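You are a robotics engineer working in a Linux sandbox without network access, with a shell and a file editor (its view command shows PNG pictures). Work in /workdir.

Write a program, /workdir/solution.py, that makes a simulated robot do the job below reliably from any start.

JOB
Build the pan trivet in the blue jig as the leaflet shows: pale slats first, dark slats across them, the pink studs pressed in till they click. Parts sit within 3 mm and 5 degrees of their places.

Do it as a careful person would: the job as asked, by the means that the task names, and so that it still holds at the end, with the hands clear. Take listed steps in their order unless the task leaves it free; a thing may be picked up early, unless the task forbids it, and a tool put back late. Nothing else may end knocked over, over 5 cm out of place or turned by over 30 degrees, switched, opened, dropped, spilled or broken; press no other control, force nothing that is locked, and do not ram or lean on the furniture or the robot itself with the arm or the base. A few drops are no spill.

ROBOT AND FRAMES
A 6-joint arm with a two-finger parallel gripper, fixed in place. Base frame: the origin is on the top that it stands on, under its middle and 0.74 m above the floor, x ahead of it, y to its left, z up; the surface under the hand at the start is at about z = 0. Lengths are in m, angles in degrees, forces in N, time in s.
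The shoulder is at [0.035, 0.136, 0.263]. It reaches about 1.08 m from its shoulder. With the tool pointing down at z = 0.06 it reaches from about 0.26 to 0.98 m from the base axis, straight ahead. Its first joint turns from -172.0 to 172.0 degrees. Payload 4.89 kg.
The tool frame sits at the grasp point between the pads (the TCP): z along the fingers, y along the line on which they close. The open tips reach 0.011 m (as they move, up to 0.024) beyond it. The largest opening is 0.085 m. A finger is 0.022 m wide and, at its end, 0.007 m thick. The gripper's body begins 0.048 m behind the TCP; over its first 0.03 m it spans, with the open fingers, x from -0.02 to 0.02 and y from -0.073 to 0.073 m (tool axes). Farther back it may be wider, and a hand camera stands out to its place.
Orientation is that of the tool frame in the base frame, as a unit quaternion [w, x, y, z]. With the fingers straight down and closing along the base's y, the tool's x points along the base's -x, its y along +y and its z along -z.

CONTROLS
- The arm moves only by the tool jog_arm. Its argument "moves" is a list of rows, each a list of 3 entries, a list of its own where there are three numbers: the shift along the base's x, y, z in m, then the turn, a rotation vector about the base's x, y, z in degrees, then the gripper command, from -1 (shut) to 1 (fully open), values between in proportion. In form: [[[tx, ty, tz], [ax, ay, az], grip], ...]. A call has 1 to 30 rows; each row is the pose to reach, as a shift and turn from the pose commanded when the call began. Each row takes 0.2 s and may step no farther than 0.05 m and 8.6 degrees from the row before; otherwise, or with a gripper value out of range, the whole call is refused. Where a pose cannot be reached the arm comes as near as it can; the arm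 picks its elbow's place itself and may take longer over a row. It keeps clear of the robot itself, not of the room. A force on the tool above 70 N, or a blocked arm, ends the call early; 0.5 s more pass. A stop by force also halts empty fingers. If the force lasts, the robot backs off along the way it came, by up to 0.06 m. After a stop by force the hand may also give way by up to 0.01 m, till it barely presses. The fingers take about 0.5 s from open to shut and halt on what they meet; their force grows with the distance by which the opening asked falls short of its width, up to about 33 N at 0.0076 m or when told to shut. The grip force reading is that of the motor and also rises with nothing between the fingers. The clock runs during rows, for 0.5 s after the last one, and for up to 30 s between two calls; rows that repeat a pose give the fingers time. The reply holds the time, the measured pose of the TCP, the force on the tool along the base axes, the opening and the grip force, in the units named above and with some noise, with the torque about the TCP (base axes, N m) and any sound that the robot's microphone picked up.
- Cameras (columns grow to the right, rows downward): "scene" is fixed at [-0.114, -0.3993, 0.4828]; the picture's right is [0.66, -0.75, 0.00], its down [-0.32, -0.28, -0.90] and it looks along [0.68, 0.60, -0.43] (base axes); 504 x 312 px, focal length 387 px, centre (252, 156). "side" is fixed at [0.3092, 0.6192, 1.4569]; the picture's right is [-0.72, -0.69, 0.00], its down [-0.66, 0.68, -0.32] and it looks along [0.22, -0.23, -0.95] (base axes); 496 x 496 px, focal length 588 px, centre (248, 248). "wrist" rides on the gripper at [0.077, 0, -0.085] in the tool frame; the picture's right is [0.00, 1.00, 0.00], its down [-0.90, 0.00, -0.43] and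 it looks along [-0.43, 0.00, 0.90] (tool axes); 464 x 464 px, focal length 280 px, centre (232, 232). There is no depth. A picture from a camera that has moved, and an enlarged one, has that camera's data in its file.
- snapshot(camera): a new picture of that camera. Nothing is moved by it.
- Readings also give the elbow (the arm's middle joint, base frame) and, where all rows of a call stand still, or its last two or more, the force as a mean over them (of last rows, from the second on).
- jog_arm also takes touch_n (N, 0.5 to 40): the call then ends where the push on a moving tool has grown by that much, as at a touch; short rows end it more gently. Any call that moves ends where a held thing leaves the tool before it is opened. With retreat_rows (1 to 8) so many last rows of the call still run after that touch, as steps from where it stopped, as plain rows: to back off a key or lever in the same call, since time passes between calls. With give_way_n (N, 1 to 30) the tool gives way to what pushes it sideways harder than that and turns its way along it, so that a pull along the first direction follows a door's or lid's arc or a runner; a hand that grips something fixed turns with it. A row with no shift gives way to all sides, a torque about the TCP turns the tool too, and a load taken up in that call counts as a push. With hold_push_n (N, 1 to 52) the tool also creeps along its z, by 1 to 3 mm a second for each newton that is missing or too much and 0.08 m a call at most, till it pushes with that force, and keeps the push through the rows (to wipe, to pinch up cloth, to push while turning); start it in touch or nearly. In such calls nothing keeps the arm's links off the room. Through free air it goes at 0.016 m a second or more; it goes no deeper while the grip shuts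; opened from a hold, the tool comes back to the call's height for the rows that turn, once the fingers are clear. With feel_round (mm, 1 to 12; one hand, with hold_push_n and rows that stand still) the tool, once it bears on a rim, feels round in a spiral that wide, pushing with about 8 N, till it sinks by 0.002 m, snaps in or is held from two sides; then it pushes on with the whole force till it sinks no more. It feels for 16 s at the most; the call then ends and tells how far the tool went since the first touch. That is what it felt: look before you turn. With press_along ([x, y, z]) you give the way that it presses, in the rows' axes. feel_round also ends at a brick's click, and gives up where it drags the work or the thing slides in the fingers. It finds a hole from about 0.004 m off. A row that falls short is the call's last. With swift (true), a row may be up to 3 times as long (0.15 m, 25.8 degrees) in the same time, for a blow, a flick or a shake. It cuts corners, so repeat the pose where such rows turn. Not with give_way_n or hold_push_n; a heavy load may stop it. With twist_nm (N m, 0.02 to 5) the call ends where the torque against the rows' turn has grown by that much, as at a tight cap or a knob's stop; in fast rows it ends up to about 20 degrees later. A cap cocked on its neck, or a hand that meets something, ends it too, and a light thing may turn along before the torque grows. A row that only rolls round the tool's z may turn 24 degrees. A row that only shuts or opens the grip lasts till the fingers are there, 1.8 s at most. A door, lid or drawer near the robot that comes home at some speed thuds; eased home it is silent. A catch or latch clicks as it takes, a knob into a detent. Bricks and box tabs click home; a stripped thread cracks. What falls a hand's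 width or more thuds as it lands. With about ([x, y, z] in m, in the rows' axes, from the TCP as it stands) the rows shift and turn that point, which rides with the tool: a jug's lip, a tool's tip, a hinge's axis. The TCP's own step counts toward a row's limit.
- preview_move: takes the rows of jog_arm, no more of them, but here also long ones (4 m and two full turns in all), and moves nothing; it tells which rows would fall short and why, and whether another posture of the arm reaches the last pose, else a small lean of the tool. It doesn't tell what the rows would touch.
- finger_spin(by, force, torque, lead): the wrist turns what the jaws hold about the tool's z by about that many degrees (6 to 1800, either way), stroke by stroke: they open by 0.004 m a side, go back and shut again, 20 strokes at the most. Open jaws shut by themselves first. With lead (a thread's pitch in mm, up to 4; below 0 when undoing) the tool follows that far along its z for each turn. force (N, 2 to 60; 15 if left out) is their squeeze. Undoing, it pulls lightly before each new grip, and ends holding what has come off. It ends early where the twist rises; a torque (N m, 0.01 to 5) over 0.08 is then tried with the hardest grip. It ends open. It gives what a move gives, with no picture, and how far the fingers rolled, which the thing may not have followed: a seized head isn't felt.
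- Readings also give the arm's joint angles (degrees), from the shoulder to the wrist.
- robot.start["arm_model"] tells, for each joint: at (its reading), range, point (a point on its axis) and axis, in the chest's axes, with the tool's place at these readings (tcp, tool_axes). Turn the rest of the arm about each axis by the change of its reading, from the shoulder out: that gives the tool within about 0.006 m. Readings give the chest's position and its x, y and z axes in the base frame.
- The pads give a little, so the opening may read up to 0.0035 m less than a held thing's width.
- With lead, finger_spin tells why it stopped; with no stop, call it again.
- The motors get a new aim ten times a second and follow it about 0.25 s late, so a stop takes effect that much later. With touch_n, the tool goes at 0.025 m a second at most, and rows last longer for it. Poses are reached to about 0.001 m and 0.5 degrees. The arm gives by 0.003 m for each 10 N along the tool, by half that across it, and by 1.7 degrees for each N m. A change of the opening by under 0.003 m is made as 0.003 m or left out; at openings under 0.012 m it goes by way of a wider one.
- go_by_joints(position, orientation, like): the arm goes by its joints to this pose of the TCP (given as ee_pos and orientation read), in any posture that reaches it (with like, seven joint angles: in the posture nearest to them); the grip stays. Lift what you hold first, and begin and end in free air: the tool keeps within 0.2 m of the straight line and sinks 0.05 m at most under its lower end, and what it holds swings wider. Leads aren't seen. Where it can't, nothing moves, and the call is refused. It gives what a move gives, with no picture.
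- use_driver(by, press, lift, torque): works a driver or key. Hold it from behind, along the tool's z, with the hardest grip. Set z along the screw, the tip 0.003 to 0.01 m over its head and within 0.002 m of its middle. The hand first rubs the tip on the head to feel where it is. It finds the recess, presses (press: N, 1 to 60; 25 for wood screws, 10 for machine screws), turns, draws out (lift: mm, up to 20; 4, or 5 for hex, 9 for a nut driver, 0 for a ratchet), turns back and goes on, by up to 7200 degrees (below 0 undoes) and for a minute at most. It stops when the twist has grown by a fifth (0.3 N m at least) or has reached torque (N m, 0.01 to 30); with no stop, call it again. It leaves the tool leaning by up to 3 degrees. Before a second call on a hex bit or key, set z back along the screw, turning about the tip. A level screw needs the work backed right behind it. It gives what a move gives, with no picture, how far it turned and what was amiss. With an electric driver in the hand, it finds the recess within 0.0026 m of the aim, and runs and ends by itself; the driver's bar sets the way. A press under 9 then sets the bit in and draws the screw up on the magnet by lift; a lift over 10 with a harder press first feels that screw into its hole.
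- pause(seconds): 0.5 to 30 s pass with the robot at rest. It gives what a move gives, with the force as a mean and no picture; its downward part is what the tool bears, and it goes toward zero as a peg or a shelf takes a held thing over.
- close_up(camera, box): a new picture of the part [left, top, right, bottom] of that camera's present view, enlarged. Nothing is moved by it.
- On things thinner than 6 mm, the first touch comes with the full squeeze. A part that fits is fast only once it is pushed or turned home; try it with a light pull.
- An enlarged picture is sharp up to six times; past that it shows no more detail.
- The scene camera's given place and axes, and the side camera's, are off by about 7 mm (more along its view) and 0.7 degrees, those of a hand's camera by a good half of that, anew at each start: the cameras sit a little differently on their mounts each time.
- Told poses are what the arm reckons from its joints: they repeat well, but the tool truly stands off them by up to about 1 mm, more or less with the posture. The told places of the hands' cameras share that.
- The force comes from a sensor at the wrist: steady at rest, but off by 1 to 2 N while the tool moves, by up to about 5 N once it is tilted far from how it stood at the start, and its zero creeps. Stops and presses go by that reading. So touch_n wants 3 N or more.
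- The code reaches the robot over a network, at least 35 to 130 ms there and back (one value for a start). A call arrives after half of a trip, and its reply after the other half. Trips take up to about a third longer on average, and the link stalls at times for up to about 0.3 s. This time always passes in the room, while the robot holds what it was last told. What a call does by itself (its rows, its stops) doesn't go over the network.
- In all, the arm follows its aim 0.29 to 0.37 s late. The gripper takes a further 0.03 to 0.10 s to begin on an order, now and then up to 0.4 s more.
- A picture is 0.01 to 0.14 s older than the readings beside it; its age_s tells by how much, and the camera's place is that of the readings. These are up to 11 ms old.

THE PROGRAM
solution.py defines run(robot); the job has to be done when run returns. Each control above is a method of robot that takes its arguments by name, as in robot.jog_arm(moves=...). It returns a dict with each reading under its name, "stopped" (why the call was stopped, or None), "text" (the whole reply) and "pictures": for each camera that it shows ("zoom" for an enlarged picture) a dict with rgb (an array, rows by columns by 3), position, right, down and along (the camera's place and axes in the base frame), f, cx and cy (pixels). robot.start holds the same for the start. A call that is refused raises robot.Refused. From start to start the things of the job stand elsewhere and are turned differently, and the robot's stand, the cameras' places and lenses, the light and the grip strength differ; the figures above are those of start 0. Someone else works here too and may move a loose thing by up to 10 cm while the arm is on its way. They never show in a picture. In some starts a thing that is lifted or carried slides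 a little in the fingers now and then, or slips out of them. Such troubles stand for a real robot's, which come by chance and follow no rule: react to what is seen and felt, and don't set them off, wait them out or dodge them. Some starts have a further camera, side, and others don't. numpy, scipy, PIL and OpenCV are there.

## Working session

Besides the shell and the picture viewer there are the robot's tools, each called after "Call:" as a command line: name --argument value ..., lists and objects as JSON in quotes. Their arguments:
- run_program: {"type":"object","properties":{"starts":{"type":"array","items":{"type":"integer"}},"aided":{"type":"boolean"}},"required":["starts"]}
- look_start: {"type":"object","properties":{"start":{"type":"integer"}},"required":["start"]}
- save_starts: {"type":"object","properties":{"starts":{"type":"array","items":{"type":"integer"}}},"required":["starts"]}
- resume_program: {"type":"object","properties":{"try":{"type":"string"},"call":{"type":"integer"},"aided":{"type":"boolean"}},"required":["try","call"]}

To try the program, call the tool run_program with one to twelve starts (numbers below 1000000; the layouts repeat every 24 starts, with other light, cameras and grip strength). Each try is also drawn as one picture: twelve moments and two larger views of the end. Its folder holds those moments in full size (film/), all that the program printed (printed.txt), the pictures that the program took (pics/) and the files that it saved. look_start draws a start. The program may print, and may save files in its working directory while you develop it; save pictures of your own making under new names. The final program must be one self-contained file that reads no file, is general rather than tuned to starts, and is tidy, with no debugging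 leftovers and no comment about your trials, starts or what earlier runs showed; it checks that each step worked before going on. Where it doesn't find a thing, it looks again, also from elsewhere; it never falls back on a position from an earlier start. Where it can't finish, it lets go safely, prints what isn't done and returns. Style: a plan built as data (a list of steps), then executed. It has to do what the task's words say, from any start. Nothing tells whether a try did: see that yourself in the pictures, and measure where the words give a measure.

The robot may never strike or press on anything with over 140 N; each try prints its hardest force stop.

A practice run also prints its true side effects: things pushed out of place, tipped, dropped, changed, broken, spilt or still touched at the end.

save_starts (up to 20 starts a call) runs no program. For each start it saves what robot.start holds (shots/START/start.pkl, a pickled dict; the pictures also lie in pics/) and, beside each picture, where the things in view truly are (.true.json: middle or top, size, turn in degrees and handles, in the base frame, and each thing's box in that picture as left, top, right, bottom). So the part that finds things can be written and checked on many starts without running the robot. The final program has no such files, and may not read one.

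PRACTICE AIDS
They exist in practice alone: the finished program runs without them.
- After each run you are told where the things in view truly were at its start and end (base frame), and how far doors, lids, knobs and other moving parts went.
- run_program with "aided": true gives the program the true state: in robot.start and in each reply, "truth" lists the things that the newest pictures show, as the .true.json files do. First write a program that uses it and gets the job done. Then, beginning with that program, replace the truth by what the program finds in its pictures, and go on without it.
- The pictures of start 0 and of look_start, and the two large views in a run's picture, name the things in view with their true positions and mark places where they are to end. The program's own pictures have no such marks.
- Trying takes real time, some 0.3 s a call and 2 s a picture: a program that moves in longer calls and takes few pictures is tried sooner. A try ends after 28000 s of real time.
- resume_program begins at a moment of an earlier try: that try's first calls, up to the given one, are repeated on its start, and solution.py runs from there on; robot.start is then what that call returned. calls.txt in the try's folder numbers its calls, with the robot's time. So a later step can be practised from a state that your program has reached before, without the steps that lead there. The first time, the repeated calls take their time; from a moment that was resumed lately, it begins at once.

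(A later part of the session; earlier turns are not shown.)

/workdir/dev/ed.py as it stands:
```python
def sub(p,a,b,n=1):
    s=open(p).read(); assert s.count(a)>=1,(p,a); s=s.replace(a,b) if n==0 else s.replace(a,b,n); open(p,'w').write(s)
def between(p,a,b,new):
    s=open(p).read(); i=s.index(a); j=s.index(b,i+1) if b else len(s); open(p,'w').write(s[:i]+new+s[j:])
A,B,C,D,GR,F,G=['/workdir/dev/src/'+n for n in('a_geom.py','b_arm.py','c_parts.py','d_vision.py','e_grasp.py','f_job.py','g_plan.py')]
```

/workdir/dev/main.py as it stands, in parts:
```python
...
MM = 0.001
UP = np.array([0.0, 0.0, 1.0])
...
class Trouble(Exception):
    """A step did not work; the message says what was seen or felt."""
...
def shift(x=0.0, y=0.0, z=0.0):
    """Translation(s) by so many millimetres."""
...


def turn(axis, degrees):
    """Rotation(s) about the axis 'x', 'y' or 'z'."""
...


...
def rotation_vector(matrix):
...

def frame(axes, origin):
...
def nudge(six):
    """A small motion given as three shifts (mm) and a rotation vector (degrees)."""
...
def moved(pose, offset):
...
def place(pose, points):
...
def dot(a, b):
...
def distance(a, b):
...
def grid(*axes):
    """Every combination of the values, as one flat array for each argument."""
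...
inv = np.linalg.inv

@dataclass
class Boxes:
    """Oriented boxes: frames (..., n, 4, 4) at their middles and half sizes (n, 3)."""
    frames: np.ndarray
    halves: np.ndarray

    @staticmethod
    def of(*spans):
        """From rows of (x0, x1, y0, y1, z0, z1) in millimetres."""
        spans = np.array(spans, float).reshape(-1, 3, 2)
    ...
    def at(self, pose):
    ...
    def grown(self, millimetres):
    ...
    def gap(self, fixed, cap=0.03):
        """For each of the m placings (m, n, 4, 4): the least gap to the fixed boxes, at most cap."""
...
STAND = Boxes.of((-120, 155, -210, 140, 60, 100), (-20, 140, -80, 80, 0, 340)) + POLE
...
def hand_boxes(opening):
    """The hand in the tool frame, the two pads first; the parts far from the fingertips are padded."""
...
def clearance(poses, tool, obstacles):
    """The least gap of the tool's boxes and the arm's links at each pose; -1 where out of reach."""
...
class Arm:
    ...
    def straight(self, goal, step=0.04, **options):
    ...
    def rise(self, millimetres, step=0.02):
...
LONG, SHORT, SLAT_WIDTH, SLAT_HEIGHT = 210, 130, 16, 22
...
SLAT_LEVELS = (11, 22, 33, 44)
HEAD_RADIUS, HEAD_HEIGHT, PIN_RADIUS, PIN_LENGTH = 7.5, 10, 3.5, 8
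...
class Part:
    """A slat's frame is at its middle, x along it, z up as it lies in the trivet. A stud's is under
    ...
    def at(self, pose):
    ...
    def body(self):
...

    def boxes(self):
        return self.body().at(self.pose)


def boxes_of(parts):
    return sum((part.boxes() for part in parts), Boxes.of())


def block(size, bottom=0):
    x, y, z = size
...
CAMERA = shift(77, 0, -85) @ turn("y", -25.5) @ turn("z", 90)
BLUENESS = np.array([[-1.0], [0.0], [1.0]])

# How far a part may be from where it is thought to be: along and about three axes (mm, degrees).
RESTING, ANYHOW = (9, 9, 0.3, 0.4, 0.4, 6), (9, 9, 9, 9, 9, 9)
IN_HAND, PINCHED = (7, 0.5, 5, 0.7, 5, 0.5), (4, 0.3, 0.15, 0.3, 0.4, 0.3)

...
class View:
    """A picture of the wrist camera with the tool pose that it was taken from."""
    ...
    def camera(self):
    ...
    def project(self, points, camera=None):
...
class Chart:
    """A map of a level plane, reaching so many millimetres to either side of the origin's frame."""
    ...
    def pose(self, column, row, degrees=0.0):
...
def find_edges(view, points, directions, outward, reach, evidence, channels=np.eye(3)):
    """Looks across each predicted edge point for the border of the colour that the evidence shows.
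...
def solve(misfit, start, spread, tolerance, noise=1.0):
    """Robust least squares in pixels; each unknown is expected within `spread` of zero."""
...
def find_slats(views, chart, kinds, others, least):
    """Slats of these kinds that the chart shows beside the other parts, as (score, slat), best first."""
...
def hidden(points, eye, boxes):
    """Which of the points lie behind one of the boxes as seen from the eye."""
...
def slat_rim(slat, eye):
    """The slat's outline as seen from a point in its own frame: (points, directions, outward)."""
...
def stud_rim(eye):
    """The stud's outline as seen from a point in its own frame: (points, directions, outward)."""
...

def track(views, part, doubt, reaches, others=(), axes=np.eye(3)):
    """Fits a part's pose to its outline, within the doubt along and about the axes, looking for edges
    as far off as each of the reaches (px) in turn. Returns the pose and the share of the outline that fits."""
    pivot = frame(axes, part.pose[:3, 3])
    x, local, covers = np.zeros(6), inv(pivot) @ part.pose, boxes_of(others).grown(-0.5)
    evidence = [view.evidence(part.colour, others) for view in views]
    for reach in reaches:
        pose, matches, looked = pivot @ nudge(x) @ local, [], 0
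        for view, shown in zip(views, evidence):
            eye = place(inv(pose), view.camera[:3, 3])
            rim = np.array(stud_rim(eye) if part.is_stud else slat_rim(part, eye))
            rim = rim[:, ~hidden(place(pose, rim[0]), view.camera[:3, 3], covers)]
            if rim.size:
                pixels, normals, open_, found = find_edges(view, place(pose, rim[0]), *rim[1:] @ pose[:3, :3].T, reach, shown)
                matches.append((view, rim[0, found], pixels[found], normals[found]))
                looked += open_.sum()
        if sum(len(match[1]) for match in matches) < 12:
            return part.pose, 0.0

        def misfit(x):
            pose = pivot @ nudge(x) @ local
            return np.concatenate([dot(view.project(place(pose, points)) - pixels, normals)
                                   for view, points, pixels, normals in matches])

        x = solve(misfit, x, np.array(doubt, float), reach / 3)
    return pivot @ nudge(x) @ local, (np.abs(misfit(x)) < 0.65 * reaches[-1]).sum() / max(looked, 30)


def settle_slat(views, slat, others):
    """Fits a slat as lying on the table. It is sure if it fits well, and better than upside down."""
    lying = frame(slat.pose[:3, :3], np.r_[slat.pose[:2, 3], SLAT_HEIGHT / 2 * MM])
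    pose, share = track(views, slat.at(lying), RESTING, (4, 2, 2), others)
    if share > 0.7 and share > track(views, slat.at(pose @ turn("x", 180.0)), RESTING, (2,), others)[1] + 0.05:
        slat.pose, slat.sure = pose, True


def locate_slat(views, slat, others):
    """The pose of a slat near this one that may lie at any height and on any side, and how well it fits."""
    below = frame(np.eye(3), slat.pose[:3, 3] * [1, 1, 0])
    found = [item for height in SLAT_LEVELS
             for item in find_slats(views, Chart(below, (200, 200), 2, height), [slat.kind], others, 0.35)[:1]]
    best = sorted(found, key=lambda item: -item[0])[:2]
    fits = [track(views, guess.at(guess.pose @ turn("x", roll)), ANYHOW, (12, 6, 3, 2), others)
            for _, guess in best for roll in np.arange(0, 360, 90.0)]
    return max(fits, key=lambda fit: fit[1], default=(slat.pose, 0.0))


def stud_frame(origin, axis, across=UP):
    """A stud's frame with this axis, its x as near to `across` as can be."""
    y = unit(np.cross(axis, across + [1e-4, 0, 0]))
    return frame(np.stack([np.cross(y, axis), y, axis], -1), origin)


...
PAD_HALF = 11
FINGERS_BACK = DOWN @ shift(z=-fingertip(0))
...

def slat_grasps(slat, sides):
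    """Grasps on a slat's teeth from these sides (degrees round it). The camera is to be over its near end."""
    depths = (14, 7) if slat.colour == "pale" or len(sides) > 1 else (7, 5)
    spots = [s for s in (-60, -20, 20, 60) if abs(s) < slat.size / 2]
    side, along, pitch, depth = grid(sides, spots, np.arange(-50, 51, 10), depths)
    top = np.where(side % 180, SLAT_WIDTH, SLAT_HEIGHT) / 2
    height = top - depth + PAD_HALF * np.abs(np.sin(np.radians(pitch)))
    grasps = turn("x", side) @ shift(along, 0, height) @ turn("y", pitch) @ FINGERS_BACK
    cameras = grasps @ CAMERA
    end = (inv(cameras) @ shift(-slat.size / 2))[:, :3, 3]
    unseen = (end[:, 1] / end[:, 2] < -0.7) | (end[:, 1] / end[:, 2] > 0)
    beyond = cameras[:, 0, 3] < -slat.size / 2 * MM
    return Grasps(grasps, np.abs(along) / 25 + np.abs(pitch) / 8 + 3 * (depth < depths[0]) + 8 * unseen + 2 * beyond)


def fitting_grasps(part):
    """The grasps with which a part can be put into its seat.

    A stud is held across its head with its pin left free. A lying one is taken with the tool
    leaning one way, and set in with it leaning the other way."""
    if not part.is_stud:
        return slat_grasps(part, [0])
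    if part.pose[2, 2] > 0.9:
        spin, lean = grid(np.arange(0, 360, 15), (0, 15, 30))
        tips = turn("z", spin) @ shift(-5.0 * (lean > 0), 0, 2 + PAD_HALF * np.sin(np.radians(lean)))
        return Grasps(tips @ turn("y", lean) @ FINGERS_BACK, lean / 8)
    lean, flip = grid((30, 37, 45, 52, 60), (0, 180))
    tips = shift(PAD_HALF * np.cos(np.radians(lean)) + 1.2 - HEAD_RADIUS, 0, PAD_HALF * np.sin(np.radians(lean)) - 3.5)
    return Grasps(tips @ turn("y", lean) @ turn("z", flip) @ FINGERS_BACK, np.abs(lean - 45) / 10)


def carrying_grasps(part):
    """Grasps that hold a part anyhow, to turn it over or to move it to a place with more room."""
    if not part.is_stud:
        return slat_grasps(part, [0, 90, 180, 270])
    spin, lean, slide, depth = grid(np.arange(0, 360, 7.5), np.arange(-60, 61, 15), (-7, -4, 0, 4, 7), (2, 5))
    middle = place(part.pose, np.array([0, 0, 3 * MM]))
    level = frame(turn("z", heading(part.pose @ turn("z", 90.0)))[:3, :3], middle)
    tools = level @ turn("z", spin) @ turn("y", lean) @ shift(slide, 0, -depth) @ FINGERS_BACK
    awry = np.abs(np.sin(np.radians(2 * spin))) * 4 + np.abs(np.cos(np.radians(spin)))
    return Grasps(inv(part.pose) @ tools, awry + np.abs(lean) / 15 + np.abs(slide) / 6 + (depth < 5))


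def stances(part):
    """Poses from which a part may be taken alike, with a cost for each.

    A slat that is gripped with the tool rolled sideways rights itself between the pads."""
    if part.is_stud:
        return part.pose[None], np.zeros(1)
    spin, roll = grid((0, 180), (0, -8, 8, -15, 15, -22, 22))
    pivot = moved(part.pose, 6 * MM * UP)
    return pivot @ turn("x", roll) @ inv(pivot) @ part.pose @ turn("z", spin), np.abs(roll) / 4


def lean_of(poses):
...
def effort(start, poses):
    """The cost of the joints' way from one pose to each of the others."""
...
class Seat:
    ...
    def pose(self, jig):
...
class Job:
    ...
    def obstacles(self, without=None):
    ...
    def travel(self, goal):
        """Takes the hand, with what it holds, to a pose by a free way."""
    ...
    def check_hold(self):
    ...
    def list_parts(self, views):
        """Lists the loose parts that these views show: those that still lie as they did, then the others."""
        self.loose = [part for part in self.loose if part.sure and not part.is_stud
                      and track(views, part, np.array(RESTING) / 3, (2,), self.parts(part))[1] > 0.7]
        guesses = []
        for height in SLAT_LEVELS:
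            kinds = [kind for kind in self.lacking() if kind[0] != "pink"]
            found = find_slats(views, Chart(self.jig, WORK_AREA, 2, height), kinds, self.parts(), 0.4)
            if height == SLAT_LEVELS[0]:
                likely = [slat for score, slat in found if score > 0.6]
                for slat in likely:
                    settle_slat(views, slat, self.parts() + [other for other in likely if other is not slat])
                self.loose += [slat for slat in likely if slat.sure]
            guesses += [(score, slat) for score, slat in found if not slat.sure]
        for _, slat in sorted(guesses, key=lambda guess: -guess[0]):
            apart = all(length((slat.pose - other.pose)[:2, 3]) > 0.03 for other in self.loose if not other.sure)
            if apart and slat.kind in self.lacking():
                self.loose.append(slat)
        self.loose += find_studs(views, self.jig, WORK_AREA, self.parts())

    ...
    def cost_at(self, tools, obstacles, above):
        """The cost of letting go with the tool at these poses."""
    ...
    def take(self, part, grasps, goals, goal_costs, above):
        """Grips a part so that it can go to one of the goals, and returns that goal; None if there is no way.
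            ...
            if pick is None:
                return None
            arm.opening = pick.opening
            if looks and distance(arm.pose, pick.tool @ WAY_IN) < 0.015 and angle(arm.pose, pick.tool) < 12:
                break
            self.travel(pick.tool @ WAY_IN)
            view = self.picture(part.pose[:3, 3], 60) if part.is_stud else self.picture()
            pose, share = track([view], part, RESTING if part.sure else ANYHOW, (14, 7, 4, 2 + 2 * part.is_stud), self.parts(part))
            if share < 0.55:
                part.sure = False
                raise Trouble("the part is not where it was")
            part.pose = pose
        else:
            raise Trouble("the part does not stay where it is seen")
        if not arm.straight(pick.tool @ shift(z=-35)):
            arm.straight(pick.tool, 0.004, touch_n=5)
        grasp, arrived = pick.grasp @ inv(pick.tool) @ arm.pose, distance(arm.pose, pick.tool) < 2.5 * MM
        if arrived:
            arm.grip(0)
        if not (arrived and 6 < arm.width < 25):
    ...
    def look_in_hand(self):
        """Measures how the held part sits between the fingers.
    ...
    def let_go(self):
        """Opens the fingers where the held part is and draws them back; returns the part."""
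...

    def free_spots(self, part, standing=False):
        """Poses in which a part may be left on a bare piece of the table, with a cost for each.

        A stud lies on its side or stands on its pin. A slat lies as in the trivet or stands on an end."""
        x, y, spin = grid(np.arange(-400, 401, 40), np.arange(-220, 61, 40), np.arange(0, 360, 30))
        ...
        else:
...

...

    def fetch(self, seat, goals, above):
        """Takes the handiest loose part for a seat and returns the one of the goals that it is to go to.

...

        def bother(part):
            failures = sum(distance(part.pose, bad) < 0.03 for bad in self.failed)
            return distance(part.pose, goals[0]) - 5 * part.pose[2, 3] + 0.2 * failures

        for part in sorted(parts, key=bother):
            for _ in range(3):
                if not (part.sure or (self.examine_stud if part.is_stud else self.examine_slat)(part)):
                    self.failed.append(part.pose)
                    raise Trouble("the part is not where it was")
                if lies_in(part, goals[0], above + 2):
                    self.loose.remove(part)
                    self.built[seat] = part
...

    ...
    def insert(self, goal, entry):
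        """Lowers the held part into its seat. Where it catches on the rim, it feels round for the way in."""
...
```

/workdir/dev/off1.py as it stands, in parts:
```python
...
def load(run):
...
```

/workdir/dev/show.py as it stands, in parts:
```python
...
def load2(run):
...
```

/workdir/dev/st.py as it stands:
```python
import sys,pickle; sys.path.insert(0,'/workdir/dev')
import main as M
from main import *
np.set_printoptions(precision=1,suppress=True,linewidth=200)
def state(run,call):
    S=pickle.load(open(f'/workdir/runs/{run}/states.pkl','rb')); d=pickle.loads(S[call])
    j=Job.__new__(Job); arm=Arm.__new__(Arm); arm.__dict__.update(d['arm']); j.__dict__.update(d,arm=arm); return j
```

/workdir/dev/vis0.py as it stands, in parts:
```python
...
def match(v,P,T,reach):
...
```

View /workdir/dev/a.png

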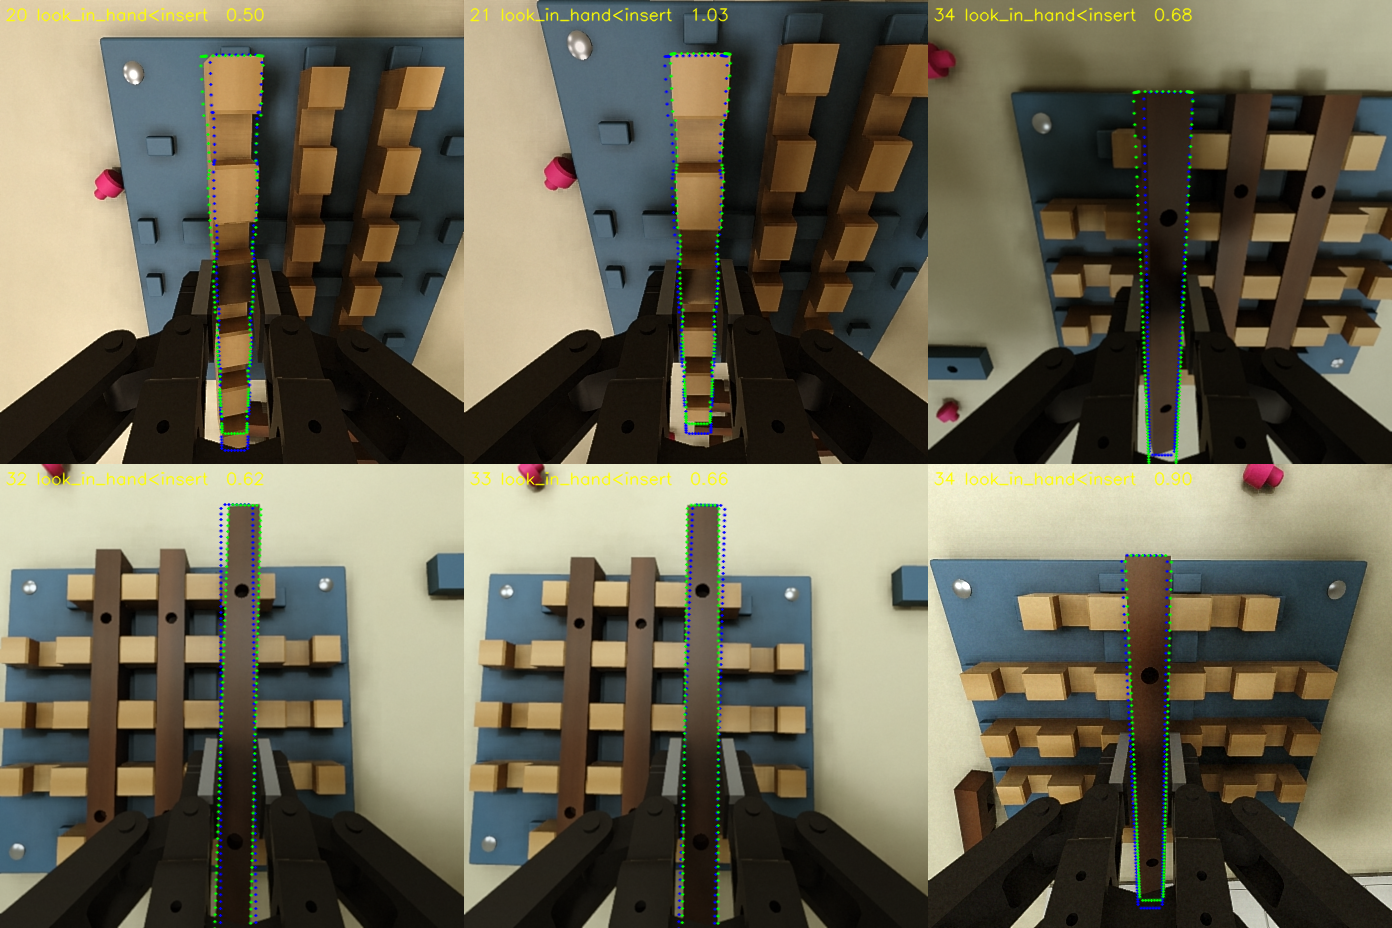

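```bash
cd /workdir && grep -a -B6 -A8 "track 20 look" runs/019_start0/trace.txt | cut -c1-200; echo; grep -a -B6 -A6 "track 34 look" runs/019_start3/trace.txt | cut -c1-200; echo;  grep -a -B6 -A8 "track 32 look" runs/020_start3/trace.txt | cut -c1-200; echo; grep -a "grip<take" runs/019*/trace.txt runs/020*/trace.txt | grep -av "w1[46]\.[0-4]" | cut -c1-150
```

```text
STEP lay the long pale slat at (0, -40) t121 real121 call 63
    choose pale open 30 lean 15/0 camup -0.0 tip [-20.   0.   4.] t0.1
    track 19 take<fetch<lay_slat pale 210 d [-0.3 -0.5 -0.  -0.1 -0.1 -0. ] q0.98 at [-422.8 -115.4   11. ]
    choose pale open 30 lean 15/0 camup -0.0 tip [-20.   0.   4.] t0.1
    t129 take<fetch<lay_slat err [ 0.3 -0.4  0.5] F [ 0.1 -1.   0.9] w30.1  
    t130 grip<take<fetch err [0.1 0.3 0.8] F [ 0.1 -0.7  2.5] w16.8  
    track 20 look_in_hand<insert<lay_slat pale 210 d [ 0.2 -0.7  3.7 -0.   7.5  0.4] q0.50 at [ -0.1 -41.2  63.8]
    t141 insert<lay_slat<carry_out err [0.1 0.1 9.2] F [-0.9  0.1  0.9] w16.0 stopped in row 14: the force on the tool changed by as much as was ask 
    t158 insert<lay_slat<carry_out err [-1.1 -0.2 -1.5] F [2.9 4.3 6.7] w16.0  
    track 21 look_in_hand<insert<lay_slat pale 210 d [-0.5  0.6 -4.7  0.3  0.5 -0.4] q1.03 at [  2.4 -40.2  52.8]
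    t165 insert<lay_slat<carry_out err [0.  0.3 3.5] F [-1.6 -1.1  7. ] w16.0  
    t167 grip<let_go<lay_slat err [-0.1  0.1 -0.1] F [0.3 0.1 0.4] w24.8  
    t175 touch_top<lay_slat<carry_out err [ 0.3 -0.3  8.1] F [ 0.1 -0.6  1.7] w0.0 stopped in row 18: the force on the tool changed by as much as was ask 
STEP lay the short pale slat at (0, 80) t177 real176 call 84
    choose pale open 30 lean 0/0 camup -0.0 tip [20.  0. -3.] t0.5

STEP lay the long dark slat at (-40, 0) t336 real331 call 154
    choose dark open 30 lean 22/0 camup 0.0 tip [-20.   0.   4.] t0.1
    track 33 take<fetch<lay_slat dark 210 d [ 0.8 -0.1  0.2 -0.   0.1 -0. ] q0.92 at [430.4  35.8  11.4]
    choose dark open 30 lean 22/0 camup -0.0 tip [-20.   0.   4.] t0.1
    t346 take<fetch<lay_slat err [0.8 0.3 0.3] F [ 0.2 -0.5 -0.4] w30.1  
    t347 grip<take<fetch err [ 0.2 -0.3  1.4] F [ 0.2 -0.4  2. ] w17.3  
    track 34 look_in_hand<insert<lay_slat dark 210 d [ 0.  -0.7 14.5  0.4  2.1  0.6] q0.68 at [-40.5  -0.4  74.9]
    t357 insert<lay_slat<carry_out err [-0.9  0.9 18.8] F [ 0.7  0.3 -0.1] w16.4 stopped in row 9: the force on the tool changed by as much as was aske 
    t364 insert<lay_slat<carry_out err [-1.3  1.2 -0.9] F [ 1.  -0.2  0. ] w16.0 stopped in row 2: it sank and bears again, or is held from two sides;  
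    track 35 look_in_hand<insert<lay_slat dark 210 d [ 0.7  0.6 -8.9 -0.2 -3.9 -0.6] q0.90 at [-42.4  -0.8  61.8]
    t370 insert<lay_slat<carry_out err [-0.7  0.8  7.1] F [ 0.7 -1.1  1.3] w16.0 stopped in row 16: the force on the tool changed by as much as was ask 
    t372 grip<let_go<lay_slat err [ 0.4  1.1 -0.8] F [-1.8 -1.6  0.7] w24.8  
    t380 touch_top<lay_slat<carry_out err [ 0.1 -0.8  8.3] F [-0.6  0.5  1.4] w0.0 stopped in row 18: the force on the tool changed by as much as was ask 

STEP lay the long dark slat at (-40, 0) t278 real266 call 146
    choose dark open 30 lean 41/40 camup 0.6 tip [20.   0.  11.1] t0.3
    track 31 take<fetch<lay_slat dark 210 d [ 0.9 -0.4  0.1  0.3  0.2 -0.1] q0.95 at [430.6  36.2  11.5]
    choose dark open 30 lean 33/30 camup 0.5 tip [20.   0.   9.5] t0.1
    t285 take<fetch<lay_slat err [-0.2  0.2 -0.1] F [0.1 1.  0.5] w30.1  
    t287 grip<take<fetch err [0.5 0.  2.1] F [0.4 0.6 2.9] w16.4  
    track 32 look_in_hand<insert<lay_slat dark 210 d [ 2.   0.6  1.8  0.5  0.3 -1.9] q0.62 at [-40.6   2.4  62. ]
    t296 insert<lay_slat<carry_out err [ 1.2  0.6 26.4] F [0.9 1.  1.5] w16.4 stopped in row 5: the force on the tool changed by as much as was aske 
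    t301 insert<lay_slat<carry_out err [ -1.2  -0.6 -10.5] F [0.6 0.7 2.1] w16.0 stopped in row 2: it sank and bears again, or is held from two sides;  
    track 33 look_in_hand<insert<lay_slat dark 210 d [-2.7 -0.6 -1.7 -0.2 -1.1  1.2] q0.66 at [-39.6  -2.6  67.3]
    t308 insert<lay_slat<carry_out err [-0.  -1.1  4.5] F [-0.4 -0.2  1. ] w16.0 stopped in row 16: the force on the tool changed by as much as was ask 
    t309 grip<let_go<lay_slat err [0.  0.  0.2] F [-0.7  0.2  1.3] w24.8  
    t317 touch_top<lay_slat<carry_out err [ 0.2 -0.2  8.2] F [ 0.2 -0.1  1.3] w0.0 stopped in row 17: the force on the tool changed by as much as was ask 
STEP lay the short dark slat at (80, 0) t319 real308 call 167
    choose dark open 30 lean 0/0 camup 0.0 tip [20.  0.  4.] t0.7

runs/019_start0/trace.txt:    t130 grip<take<fetch err [0.1 0.3 0.8] F [ 0.1 -0.7  2.5] w16.8  
runs/019_start0/trace.txt:    t439 grip<take<restage err [0. 0. 0.] F [ 0.1 -0.3  0.1] w18.9  
runs/019_start0/trace.txt:    t521 grip<take<restage err [0.  0.  0.1] F [ 0.2 -0.4  0. ] w17.6  
runs/019_start2/trace.txt:    t285 grip<take<fetch err [ 0.2 -0.3  1.8] F [-0.4 -0.7  2.5] w16.8  
runs/019_start2/trace.txt:    t490 grip<take<fetch err [0.6 0.2 0.4] F [0.6 3.9 0.5] w26.4  
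runs/019_start2/trace.txt:    t491 grip<take<fetch err [-0.4 -0.1 -0.1] F [-1.   2.7 -0.3] w30.0  
runs/019_start2/trace.txt:    t527 grip<take<restage err [ 0.1 -0.1  0.1] F [0.8 4.  1. ] w26.0  
runs/019_start2/trace.txt:    t528 grip<take<restage err [ 0.  -0.1  0. ] F [-1.3  2.8  0.5] w29.6  
runs/019_start22/trace.txt:    t423 grip<take<fetch err [0. 0. 0.] F [-0.5 -0.4 -0.2] w0.0  
runs/019_start22/trace.txt:    t425 grip<take<fetch err [0. 0. 0.] F [-0.2 -0.5 -0.3] w29.9  
runs/019_start22/trace.txt:    t483 grip<take<fetch err [0. 0. 0.] F [ 0.6  1.3 -1.5] w13.9  
runs/019_start22/trace.txt:    t661 grip<take<restage err [0. 0. 0.] F [0.1 0.  0.3] w17.7  
runs/019_start22/trace.txt:    t689 grip<take<fetch err [0. 0. 0.] F [ 0.1  0.6 -0.9] w13.9  
runs/019_start3/trace.txt:    t347 grip<take<fetch err [ 0.2 -0.3  1.4] F [ 0.2 -0.4  2. ] w17.3  
runs/019_start3/trace.txt:    t545 grip<take<restage err [0.7 0.6 0.2] F [ 2.3  2.1 -0.3] w25.9  
runs/019_start3/trace.txt:    t546 grip<take<restage err [-0.3 -0.3 -0.1] F [ 0.6  0.2 -0.8] w29.5  
runs/019_start3/trace.txt:    t774 grip<take<fetch err [1.7 0.9 0.2] F [ 4.4  3.2 -0.3] w26.5  
runs/019_start3/trace.txt:    t776 grip<take<fetch err [0.1 0.  0. ] F [-0.6  1.  -0.9] w30.1  
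runs/020_start2/trace.txt:    t229 grip<take<fetch err [0. 0. 0.] F [-0.3  0.1 -0.3] w0.0  
runs/020_start2/trace.txt:    t230 grip<take<fetch err [0. 0. 0.] F [0.  0.4 0. ] w30.0  
runs/020_start2/trace.txt:    t328 grip<take<fetch err [ 0.2 -0.2  1.9] F [ 0.5 -0.9  2.5] w16.8  
runs/020_start22/trace.txt:    t551 grip<take<fetch err [0. 0. 0.] F [ 0.5  1.6 -1.2] w13.9  
runs/020_start22/trace.txt:    t686 grip<take<restage err [0. 0. 0.] F [-0.2 -0.2 -0.1] w17.3  
runs/020_start22/trace.txt:    t712 grip<take<fetch err [-1.   0.2 -0.2] F [ 0.1  0.4 -0.7] w13.9  
runs/020_start8/trace.txt:    t415 grip<take<fetch err [ 0.   0.  -0.1] F [2.6 0.2 0.7] w13.9  
runs/020_start8/trace.txt:    t473 grip<take<restage err [0.  0.  0.1] F [ 0.4 -0.1  0.5] w18.0  
runs/020_start8/trace.txt:    t495 grip<take<fetch err [-0.1  0.1  0. ] F [-1.  -0.6  0.3] w13.9  
runs/020_start8/trace.txt:    t676 grip<take<fetch err [-0.1  0.   0. ] F [ 1.9 -0.2  0.1] w13.9  
runs/020_start8/trace.txt:    t713 grip<take<restage err [ 0.  -0.1  0. ] F [-1.3 -0.4 -0.2] w14.9  
runs/020_start8/trace.txt:    t734 grip<take<fetch err [0. 0. 0.] F [-1.4 -0.2 -0.7] w13.9  
```

```bash
cd /workdir && cat > dev/bh.py <<'EOF'
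# offline benchmark of the look in the hand (slats)
import sys,re,glob,os,pickle; sys.path.insert(0,'/workdir/dev')
from show import *
from st import state
import main as M
def cases():
    if os.path.exists('/workdir/dev/bh.pkl'): return pickle.load(open('/workdir/dev/bh.pkl','rb'))
    out=[]
    for d in sorted(glob.glob('/workdir/runs/019_*')+glob.glob('/workdir/runs/020_*')):
        run=os.path.basename(d); L,V,eye,S=load2(run); call=0; first=True
        for l in open(d+'/trace.txt',errors='ignore'):
            m=re.match(r'STEP.*call (\d+)',l)
            if m: call=int(m.group(1)); first=True
            m=re.search(r'track (\d+) look_in_hand\S* (pale|dark)',l)
            if m and first:
                first=False; i=int(m.group(1)); j=state(run,call); c,s,P0,P,q,w=L[i]['fits'][0]
                near=min([p for p in j.loose if p.kind==(c,s)],key=lambda p:distance(p.pose,P0))
                out.append(dict(run=run,i=i,pic=L[i]['pic'],p=L[i]['p'],w=L[i]['w'],eye=eye,part=Part(c,s,P0),others=list(j.built.values())))
    pickle.dump(out,open('/workdir/dev/bh.pkl','wb')); return out
def six(T): return np.r_[T[:3,3]*1000,np.degrees(rotation_vector(T[:3,:3]))]
def bench(doubt,reaches=(30,15,6,3,2),offset=np.zeros(6),show=1.0):
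    R=[]
    for c in cases():
        v=View(c['eye'],c['pic'],c['p'],c['w']); p=c['part']
        P,q=track([v],p.at(p.pose@nudge(offset)),doubt,reaches,c['others'],v.tool[:3,:3]); d=six(inv(p.pose)@P); R.append(d)
        if max(abs(d[0]),abs(d[2])/2,abs(d[4])/1.5)>show: print(' ',c['run'],c['i'],p.kind,d,'q%.2f lean %.0f w%.1f'%(q,lean_of(v.tool),c['w']))
    R=np.array(R); np.set_printoptions(precision=2); print(doubt,offset,len(R),'med',np.median(R,0),'mad',1.48*np.median(abs(R-np.median(R,0)),0)); np.set_printoptions(precision=1)
if __name__=='__main__':
    bench(IN_HAND)
EOF
time python3 dev/bh.py
```

```text
  019_start0 18 ('pale', 210) [-0.   0.1  0.8  0.   1.8  0. ] q1.00 lean 0 w16.0
  019_start0 20 ('pale', 210) [ 0.2 -0.7  3.7 -0.   7.5  0.4] q0.50 lean 0 w16.8
  019_start2 32 ('dark', 210) [-0.4  0.6 -2.3 -0.2  1.3 -0.1] q0.73 lean 0 w16.4
  019_start3 34 ('dark', 210) [ 0.  -0.7 14.5  0.4  2.1  0.6] q0.68 lean 0 w16.7
  020_start2 34 ('dark', 210) [-0.3  1.  -2.2 -0.4  1.5 -0.2] q0.90 lean 1 w16.4
  020_start2 38 ('dark', 210) [-0.2  0.3 -2.3 -0.1  1.  -0.1] q0.79 lean 1 w16.4
  020_start3 32 ('dark', 210) [ 2.   0.6  1.8  0.5  0.3 -1.9] q0.62 lean 30 w16.4
  020_start7 18 ('pale', 210) [-0.1  0.1  2.5  0.  -0.2  0.5] q1.00 lean 1 w16.1
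  020_start7 22 ('pale', 210) [ 0.1 -0.2  2.2 -0.1 -0.1  0.2] q1.00 lean 1 w16.1
  020_start7 26 ('pale', 130) [ 0.1 -0.7  4.5  0.  -3.5  0.1] q1.03 lean 29 w16.1
(7, 0.5, 5, 0.7, 5, 0.5) [0. 0. 0. 0. 0. 0.] 88 med [-0.01  0.04  0.81  0.03  0.29  0.02] mad [0.22 0.56 0.88 0.16 0.46 0.2 ]
real	0m16.403s
user	0m14.361s
sys	0m2.149s
```

```bash
cd /workdir && cat > /tmp/e.py <<'EOF'
import sys; sys.path.insert(0,'/workdir/dev')
from ed import *
between(D,'def track(','def settle_slat','''def track(views, part, doubt, reaches, others=(), axes=np.eye(3)):
    """Fits a part's pose to its outline, within the doubt along and about the axes, looking for edges
    as far off as each of the reaches (px) in turn. Returns the pose and the share of the outline that fits.

    Blur makes an outline swell or shrink a little; by how much is a seventh unknown."""
    pivot = frame(axes, part.pose[:3, 3])
    x, local, covers = np.zeros(7), inv(pivot) @ part.pose, boxes_of(others).grown(-0.5)
    evidence = [view.evidence(part.colour, others) for view in views]
    for reach in reaches:
        pose, matches, looked = pivot @ nudge(x[:6]) @ local, [], 0
        for view, shown in zip(views, evidence):
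            eye = place(inv(pose), view.camera[:3, 3])
            rim = np.array(stud_rim(eye) if part.is_stud else slat_rim(part, eye))
            rim = rim[:, ~hidden(place(pose, rim[0]), view.camera[:3, 3], covers)]
            if rim.size:
                pixels, normals, open_, found = find_edges(view, place(pose, rim[0]), *rim[1:] @ pose[:3, :3].T, reach, shown)
                matches.append((view, rim[0, found], pixels[found], normals[found]))
                looked += open_.sum()
        if sum(len(match[1]) for match in matches) < 12:
            return part.pose, 0.0

        def misfit(x):
            pose = pivot @ nudge(x[:6]) @ local
            return np.concatenate([dot(view.project(place(pose, points)) - pixels, normals) + SWELL * np.tanh(x[6])
                                   for view, points, pixels, normals in matches])

        x = solve(misfit, x, np.r_[doubt, 2.0], reach / 3)
    return pivot @ nudge(x[:6]) @ local, (np.abs(misfit(x)) < 0.65 * reaches[-1]).sum() / max(looked, 30)


''')
sub(D,'BLUENESS = np.array([[-1.0], [0.0], [1.0]])\n','BLUENESS = np.array([[-1.0], [0.0], [1.0]])\nSWELL = 1.0\n')
EOF
python3 /tmp/e.py; cat dev/build.sh; dev/build.sh; cat > /tmp/b.py <<'EOF'
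import sys; sys.path.insert(0,'/workdir/dev')
from bh import *
bench(IN_HAND,show=0.8)
bench((7,.5,2,.7,2,.5),show=0.8)
EOF
python3 /tmp/b.py
```

```text
#!/bin/bash
cd /workdir/dev; cat src/[a-z]_*.py > main.py
  019_start0 18 ('pale', 210) [-0.   0.1  0.2  0.1  1.7  0. ] q0.98 lean 0 w16.0
  019_start0 20 ('pale', 210) [-0.1 -0.9  0.2  0.1  7.2  0.1] q0.55 lean 0 w16.8
  019_start2 28 ('dark', 210) [ 0.1  0.9 -2.5 -0.3  0.8 -0.1] q0.91 lean 0 w16.0
  019_start2 32 ('dark', 210) [-0.4  0.7 -3.5 -0.1  1.2 -0.1] q0.74 lean 0 w16.4
  019_start2 34 ('dark', 130) [-0.1  1.1 -2.7 -0.4  0.2  0.1] q0.91 lean 0 w16.0
  019_start22 32 ('dark', 210) [ 0.2  0.8 -2.  -0.3  0.8  0.1] q0.89 lean 0 w16.3
  019_start3 34 ('dark', 210) [ 0.2 -0.8 12.4  0.4  1.9  0.5] q0.71 lean 0 w16.7
  020_start2 34 ('dark', 210) [-0.2  1.  -3.6 -0.4  1.6 -0.2] q0.93 lean 1 w16.4
  020_start2 38 ('dark', 210) [-0.3  0.3 -2.  -0.1  1.  -0.1] q0.79 lean 1 w16.4
  020_start2 40 ('dark', 130) [-1.  -0.7  2.1  0.2  0.2 -0.1] q0.92 lean 1 w16.0
  020_start3 32 ('dark', 210) [ 2.   0.6  1.5  0.5  0.4 -1.9] q0.62 lean 30 w16.4
  020_start7 18 ('pale', 210) [-0.1  0.1  2.  -0.  -0.4  0.5] q1.00 lean 1 w16.1
(7, 0.5, 5, 0.7, 5, 0.5) [0. 0. 0. 0. 0. 0.] 88 med [-0.    0.04  0.21  0.01  0.28  0.02] mad [0.25 0.55 0.95 0.15 0.53 0.18]
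  019_start0 18 ('pale', 210) [0.  0.1 0.4 0.1 1.3 0. ] q1.00 lean 0 w16.0
  019_start0 20 ('pale', 210) [ 0.7 -0.6  3.6  0.2  3.5  0.1] q0.62 lean 0 w16.8
  019_start3 34 ('dark', 210) [-0.   0.   2.6  0.   1.2  0.4] q0.65 lean 0 w16.7
  020_start2 40 ('dark', 130) [-0.9 -0.7  0.4  0.3  0.1 -0. ] q0.92 lean 1 w16.0
  020_start3 32 ('dark', 210) [ 0.9  0.6 -0.   0.5  0.5 -1.9] q0.70 lean 30 w16.4
(7, 0.5, 2, 0.7, 2, 0.5) [0. 0. 0. 0. 0. 0.] 88 med [-0.    0.03  0.11  0.02  0.17  0.03] mad [0.25 0.54 0.35 0.16 0.23 0.18]
```

```bash
cd /workdir && cat > /tmp/b.py <<'EOF'
import sys; sys.path.insert(0,'/workdir/dev')
from bh import *
for D in ((7,.5,2,.7,2,.5),(7,.5,3,.7,3,.5)):
  for o in ([6,0,0,0,0,0],[-6,0,0,0,0,0],[0,0,4,0,0,0],[0,0,0,0,5,0],[0,0,0,0,-5,0]):
    bench(D,offset=np.array(o,float),show=99)
EOF
python3 /tmp/b.py
```

```text
(7, 0.5, 2, 0.7, 2, 0.5) [6. 0. 0. 0. 0. 0.] 88 med [-0.01  0.04  0.15  0.02  0.19  0.02] mad [0.28 0.53 0.36 0.16 0.28 0.18]
(7, 0.5, 2, 0.7, 2, 0.5) [-6.  0.  0.  0.  0.  0.] 88 med [-0.02  0.03  0.09  0.02  0.21  0.03] mad [0.27 0.55 0.36 0.17 0.22 0.18]
(7, 0.5, 2, 0.7, 2, 0.5) [0. 0. 4. 0. 0. 0.] 88 med [ 0.1   0.07  3.03  0.03 -0.33  0.03] mad [0.25 0.61 0.78 0.2  0.57 0.19]
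(7, 0.5, 2, 0.7, 2, 0.5) [0. 0. 0. 0. 5. 0.] 88 med [-0.22 -0.01 -0.59  0.02  1.95 -0.  ] mad [0.39 0.48 0.44 0.14 0.93 0.21]
(7, 0.5, 2, 0.7, 2, 0.5) [ 0.  0.  0.  0. -5.  0.] 88 med [ 0.32  0.05  0.74  0.   -1.83  0.01] mad [0.26 0.6  0.8  0.18 1.06 0.16]
(7, 0.5, 3, 0.7, 3, 0.5) [6. 0. 0. 0. 0. 0.] 88 med [-0.    0.03  0.14  0.01  0.25  0.02] mad [0.28 0.55 0.54 0.14 0.44 0.18]
(7, 0.5, 3, 0.7, 3, 0.5) [-6.  0.  0.  0.  0.  0.] 88 med [-0.02  0.02  0.13  0.01  0.24  0.01] mad [0.26 0.55 0.63 0.16 0.32 0.17]
(7, 0.5, 3, 0.7, 3, 0.5) [0. 0. 4. 0. 0. 0.] 88 med [ 0.08  0.06  2.45  0.02 -0.3   0.03] mad [0.26 0.6  1.   0.19 0.57 0.18]
(7, 0.5, 3, 0.7, 3, 0.5) [0. 0. 0. 0. 5. 0.] 88 med [-0.15  0.   -0.62  0.03  1.36 -0.  ] mad [0.34 0.52 0.76 0.15 0.55 0.21]
(7, 0.5, 3, 0.7, 3, 0.5) [ 0.  0.  0.  0. -5.  0.] 88 med [ 0.18  0.04  0.77  0.02 -1.01  0.03] mad [0.25 0.59 0.96 0.17 0.95 0.15]
```

```bash
cd /workdir && for k in pink pale dark; do echo $k; grep -ah "track.* take<" runs/019*/trace.txt runs/020*/trace.txt | grep -a $k | grep -ao "q[01]\.[0-9]*" | sort | uniq -c | head -12 | tr '\n' ' '; echo; done
cat > /tmp/e.py <<'EOF'
import sys; sys.path.insert(0,'/workdir/dev')
from ed import *
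sub(D,'SWELL = 1.0\n','')
sub(D,'SWELL * np.tanh(x[6])','np.tanh(x[6])')
sub(D,'Blur makes an outline swell or shrink a little; by how much is a seventh unknown.','Blur makes an outline swell or shrink by up to a pixel; that is a seventh unknown.')
sub(D,'IN_HAND, PINCHED = (7, 0.5, 5, 0.7, 5, 0.5)','IN_HAND, PINCHED = (7, 0.5, 2.5, 0.7, 2.5, 0.5)')
between(D,'def settle_slat','def locate_slat','''def settle_slat(views, slat, others):
    """Fits a slat as lying on the table. It is sure if it fits well, and better than on any other side."""
    lying = frame(slat.pose[:3, :3], np.r_[slat.pose[:2, 3], SLAT_HEIGHT / 2 * MM])
    pose, share = track(views, slat.at(lying), RESTING, (4, 2, 2), others)
    rivals = pose @ shift(z=np.array([1, 0, 1]) * (SLAT_WIDTH - SLAT_HEIGHT) / 2) @ turn("x", np.array([90.0, 180, 270]))
    if share > 0.7 and all(share > track(views, slat.at(rival), RESTING, (3, 2), others)[1] + 0.05 for rival in rivals):
        slat.pose, slat.sure = pose, True


''')
between(GR,'@dataclass\nclass Grasps','@dataclass\nclass Pick','''@dataclass
class Grasps:
    """Tool poses in a part's frame with a cost for each, and by how much the tool may roll sideways (degrees)."""
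    poses: np.ndarray
    costs: np.ndarray
    rolls: tuple = (0,)


''')
between(GR,'def slat_grasps','def fitting_grasps','''def slat_grasps(slat, sides, pitches, depths):
    """Grasps on a slat's teeth from these sides (degrees round it), with the tool pitched along it and
    the pads reaching so deep. The camera is to be over the slat's near end."""
    spots = [s for s in (-60, -20, 20, 60) if abs(s) < slat.size / 2]
    side, along, pitch, depth = grid(sides, spots, pitches, depths)
    top = np.where(side % 180, SLAT_WIDTH, SLAT_HEIGHT) / 2
    height = top - depth + PAD_HALF * np.abs(np.sin(np.radians(pitch)))
    grasps = turn("x", side) @ shift(along, 0, height) @ turn("y", pitch) @ FINGERS_BACK
    cameras = grasps @ CAMERA
    end = (inv(cameras) @ shift(-slat.size / 2))[:, :3, 3]
    unseen = (end[:, 1] / end[:, 2] < -0.7) | (end[:, 1] / end[:, 2] > 0)
    beyond = cameras[:, 0, 3] < -slat.size / 2 * MM
    return Grasps(grasps, np.abs(along) / 25 + np.abs(pitch) / 8 + (max(depths) - depth) / 2 + 8 * unseen + 2 * beyond)


''')
sub(GR,'''    if not part.is_stud:
        return slat_grasps(part, [0])
''','''    if part.colour == "pale":
        return slat_grasps(part, [0], np.arange(-30, 31, 10), [14])
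    if part.colour == "dark":
        return slat_grasps(part, [0], [-10, 0, 10], [7])
''')
sub(GR,'''        return slat_grasps(part, [0, 90, 180, 270])
''','''        grasps = slat_grasps(part, [0, 90, 180, 270], np.arange(-50, 51, 10), [14, 11])
        return replace(grasps, rolls=(0, -8, 8, -15, 15, -22, 22))
''')
sub(GR,'def stances(part):','def stances(part, rolls):')
sub(GR,'grid((0, 180), (0, -8, 8, -15, 15, -22, 22))','grid((0, 180), rolls)')
sub(GR,'A slat that is gripped with the tool rolled sideways rights itself between the pads.','A slat that is gripped with the tool rolled sideways more or less rights itself between the pads.')
sub(F,'stances(part)','stances(part, grasps.rolls)')
sub(F,'''                part.sure = False
                raise Trouble("the part is not where it was")
            part.pose = pose''','''                self.failed.append(part.pose)
                part.sure = False
                raise Trouble("the part is not where it was")
            part.pose = pose''')
between(F,'    def free_spots','    def fetch','''    def free_spots(self, part, rest):
        """Poses in which a part may rest on a bare piece of the table, with a cost for each."""
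        x, y, spin = grid(np.arange(-400, 401, 40), np.arange(-220, 61, 40), np.arange(0, 360, 30))
        spots = self.jig @ shift(x, y) @ turn("z", spin) @ rest
        things = self.obstacles(without=part) + STAND.grown(110)
        gaps = part.body().at(spots).gap(Boxes(things.frames[1:], things.halves[1:]), cap=0.07)
        costs = 8 * distance(spots, part.pose) + 6 * distance(spots, self.jig) - 80 * (gaps - 0.07)
        good = sorted(np.nonzero(gaps > 0.02)[0], key=costs.__getitem__)
        return spots[good], costs[good]

    def put_down(self, goal, measure):
        """Leaves the held part on the table, if asked after a look at how it sits in the hand."""
        arm = self.arm
        self.travel(moved(goal @ self.grasp, 0.04 * UP))
        if measure:
            self.look_in_hand()
        arm.straight(moved(goal @ self.grasp, 0.015 * UP), 0.02)
        arm.straight(moved(goal @ self.grasp, -3 * MM * UP), 0.0015, touch_n=3)
        self.check_hold()
        part = self.let_go()
        part.sure = measure
        self.loose.append(part)

    def restage(self, part):
        """Moves a part to a bare spot, resting so that it can be taken from there for its seat.

        A slat that lies on a wrong side is first stood on its end: then any of its sides can be gripped.
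        A stud that stands on its head is let go a little over the table, which leaves room for the fingers."""
        standing = not part.is_stud and max(abs(part.pose[2, 0]), part.pose[2, 2]) < 0.7
        spots, costs = self.free_spots(part, shift(z=part.size / 2) @ turn("y", -90.0) if standing else part.rests()[0])
        grasps = slat_grasps(part, [0], [-45, 45], [14]) if standing else fitting_grasps(part.at(spots[0]))
        wanted = grasps.poses[np.abs(lean_of(spots[:1] @ grasps.poses) - 45 * (standing or part.is_stud)) < 12]
        others = self.obstacles(without=part)
        handy = [i for i, spot in enumerate(spots[:200])
                 if (clearance(spot @ wanted, hand_boxes(30), others) > MM).mean() > 0.4][:60]
        goals = moved(spots[handy], 8 * MM * UP * (part.is_stud and part.pose[2, 2] < -0.5))
        goal = self.take(part, carrying_grasps, goals, costs[handy], 2) if handy else None
        if goal is not None:
            self.put_down(goal, measure=standing)
        return goal is not None

    def empty_hand(self):
        """Lifts the hand clear of the table, and puts down what it holds."""
        arm = self.arm
        if arm.pose[2, 3] < 0.1:
            arm.rise(30)
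        if self.held and arm.width < 5:
            self.held = None
        if self.held:
            self.held.pose = arm.pose @ inv(self.grasp)
            options = [self.free_spots(self.held, rest) for rest in self.held.rests()]
            spots, costs = (np.concatenate([option[k][:500] for option in options]) for k in (0, 1))
            tools = spots @ self.grasp
            costs = costs + self.cost_at(tools, self.obstacles(), 2) + effort(arm.pose, tools) + lean_of(tools) / 10
            if not np.isfinite(costs).any():
                raise Trouble("there is no spot to put the part down")
            self.put_down(spots[costs.argmin()], measure=False)

''')
sub(F,'''        def bother(part):
            failures = sum(distance(part.pose, bad) < 0.03 for bad in self.failed)
            return distance(part.pose, goals[0]) - 5 * part.pose[2, 3] + 0.2 * failures

        for part in sorted(parts, key=bother):
            for _ in range(3):
''','''        def failures(part):
            return sum(distance(part.pose, bad) < 0.035 for bad in self.failed)

        for part in sorted(parts, key=lambda p: distance(p.pose, goals[0]) - 5 * p.pose[2, 3] + 0.2 * failures(p)):
            part.sure = part.sure and not failures(part)
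            for _ in range(4):
''')
sub(C,'''    def boxes(self):
        return self.body().at(self.pose)
''','''    def boxes(self):
        return self.body().at(self.pose)

    def rests(self):
        """The poses in which it can be left on a table, the usual one first."""
        if self.is_stud:
            return [shift(z=HEAD_RADIUS) @ turn("y", -90.0), shift(z=PIN_LENGTH)]
        return [shift(z=(SLAT_WIDTH if roll % 180 else SLAT_HEIGHT) / 2) @ turn("x", roll) for roll in (0, 90, 180, 270)]
''')
EOF
python3 /tmp/e.py; dev/build.sh; cat solution.py
```

```text
pink
      1 q0.57       1 q0.90       1 q0.96       1 q0.97       2 q0.98       6 q0.99      61 q1.00 
pale
      1 q0.00       3 q0.50       1 q0.51       1 q0.52       1 q0.76       1 q0.77       2 q0.78       1 q0.79       1 q0.80       1 q0.82       2 q0.83       2 q0.84 
dark
      1 q0.75       1 q0.81       1 q0.83       1 q0.88       2 q0.92       1 q0.94       1 q0.95       3 q0.96       2 q0.97       1 q0.98       9 q0.99      18 q1.00 
import sys; sys.path.insert(0,'/workdir/dev')
from hooks import run
```

```bash
cd /workdir && cat > /tmp/e.py <<'EOF'
import sys; sys.path.insert(0,'/workdir/dev')
from ed import *
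sub(F,'if share < 0.55:','if share < 0.62:')
sub(F,'''[part for part in self.loose if part.sure and not part.is_stud
''','''[part for part in self.loose if not part.is_stud
''')
between(D,'def locate_slat','def stud_frame','''def locate_slat(views, slat, others):
    """The pose of a slat near this one that may lie at any height and on any side, and how well it fits."""
    below = frame(np.eye(3), slat.pose[:3, 3] * [1, 1, 0])
    found = [item for height in SLAT_LEVELS
             for item in find_slats(views, Chart(below, (200, 200), 2, height), [slat.kind], others, 0.35)[:1]]
    guesses = [slat] + [guess for _, guess in sorted(found, key=lambda item: -item[0])[:2]]
    fits = [track(views, guess.at(guess.pose @ turn("x", roll)), ANYHOW, (12, 6, 3, 2), others)
            for guess in guesses for roll in np.arange(0, 360, 90.0)]
    return max(fits, key=lambda fit: fit[1])


''')
EOF
python3 /tmp/e.py; dev/build.sh; cat > solution.py <<'EOF'
import sys; sys.path.insert(0,'/workdir/dev')
import hooks; hooks.RESUME=('020_start4',90)
from hooks import run
EOF
```

```text
(no output)
```

Call:
resume_program --try "020_start4" --call 90

```text
start 4: the program ran to its end; ended at 928 s after 391 calls; force stops 0; side effects: none; picture: runs/021_start4/film.png
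truly, at the start (base frame, m): long pale slat middle [0.337, -0.226, 0.011], turned -9.0 degrees; short pale slat middle [0.295, -0.175, 0.011], turned 0.0 degrees; long pale slat middle [0.369, -0.132, 0.011], turned -6.0 degrees; long pale slat middle [0.384, 0.057, 0.011], turned -169.0 degrees; short pale slat middle [0.313, -0.017, 0.011], turned -4.0 degrees; short dark slat middle [0.372, -0.553, 0.011], turned 22.0 degrees; long dark slat middle [0.344, -0.636, 0.011], turned 5.0 degrees; long dark slat middle [0.356, -0.684, 0.011], turned 5.0 degrees; short dark slat middle [0.311, -0.746, 0.011], turned 16.0 degrees; long dark slat middle [0.245, -0.809, 0.011], turned 7.0 degrees; silicone stud middle [0.458, -0.056, 0.008], turned 43.0 degrees; silicone stud middle [0.446, -0.288, 0.008], turned 137.0 degrees; silicone stud middle [0.128, -0.543, 0.008], turned -119.0 degrees; silicone stud middle [0.185, -0.66, 0.013], turned -90.0 degrees; silicone stud middle [0.123, -0.731, 0.008], turned 73.0 degrees; leaflet middle [0.592, -0.421, 0.133], turned -95.0 degrees
truly, at the end (base frame, m): long pale slat middle [0.285, -0.4, 0.023], turned -90.0 degrees; short pale slat middle [0.365, -0.4, 0.023], turned -90.0 degrees; long pale slat middle [0.325, -0.4, 0.023], turned 90.0 degrees; long pale slat middle [0.245, -0.4, 0.023], turned -90.0 degrees; short pale slat middle [0.205, -0.4, 0.023], turned -90.0 degrees; short dark slat middle [0.285, -0.48, 0.023], turned 0.0 degrees; long dark slat middle [0.285, -0.4, 0.023], turned 0.0 degrees; long dark slat middle [0.284, -0.44, 0.023], turned 0.0 degrees; short dark slat middle [0.285, -0.32, 0.023], turned 0.0 degrees; long dark slat middle [0.285, -0.36, 0.023], turned 0.0 degrees; silicone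 stud middle [0.224, -0.44, 0.035], turned -35.0 degrees; silicone stud middle [0.162, -0.117, 0.008], turned -53.0 degrees; silicone stud middle [0.345, -0.399, 0.035], turned 82.0 degrees; silicone stud middle [0.345, -0.36, 0.035], turned -156.0 degrees; silicone stud middle [0.344, -0.44, 0.035], turned -89.0 degrees; silicone stud middle [0.225, -0.4, 0.035], turned -127.0 degrees
press in the stud at (-40, -60): no part for it can be taken
press in the stud at (-40, -60): no part for it can be taken
press in the stud at (-40, -60): no part for it can be taken
press in the stud at (-40, -60): no part for it can be taken
press in the stud at (-40, -60): no part for it can be taken
press in the stud at (-40, -60): no part for it can be taken
not done: press in the stud at (-40, -60)
```

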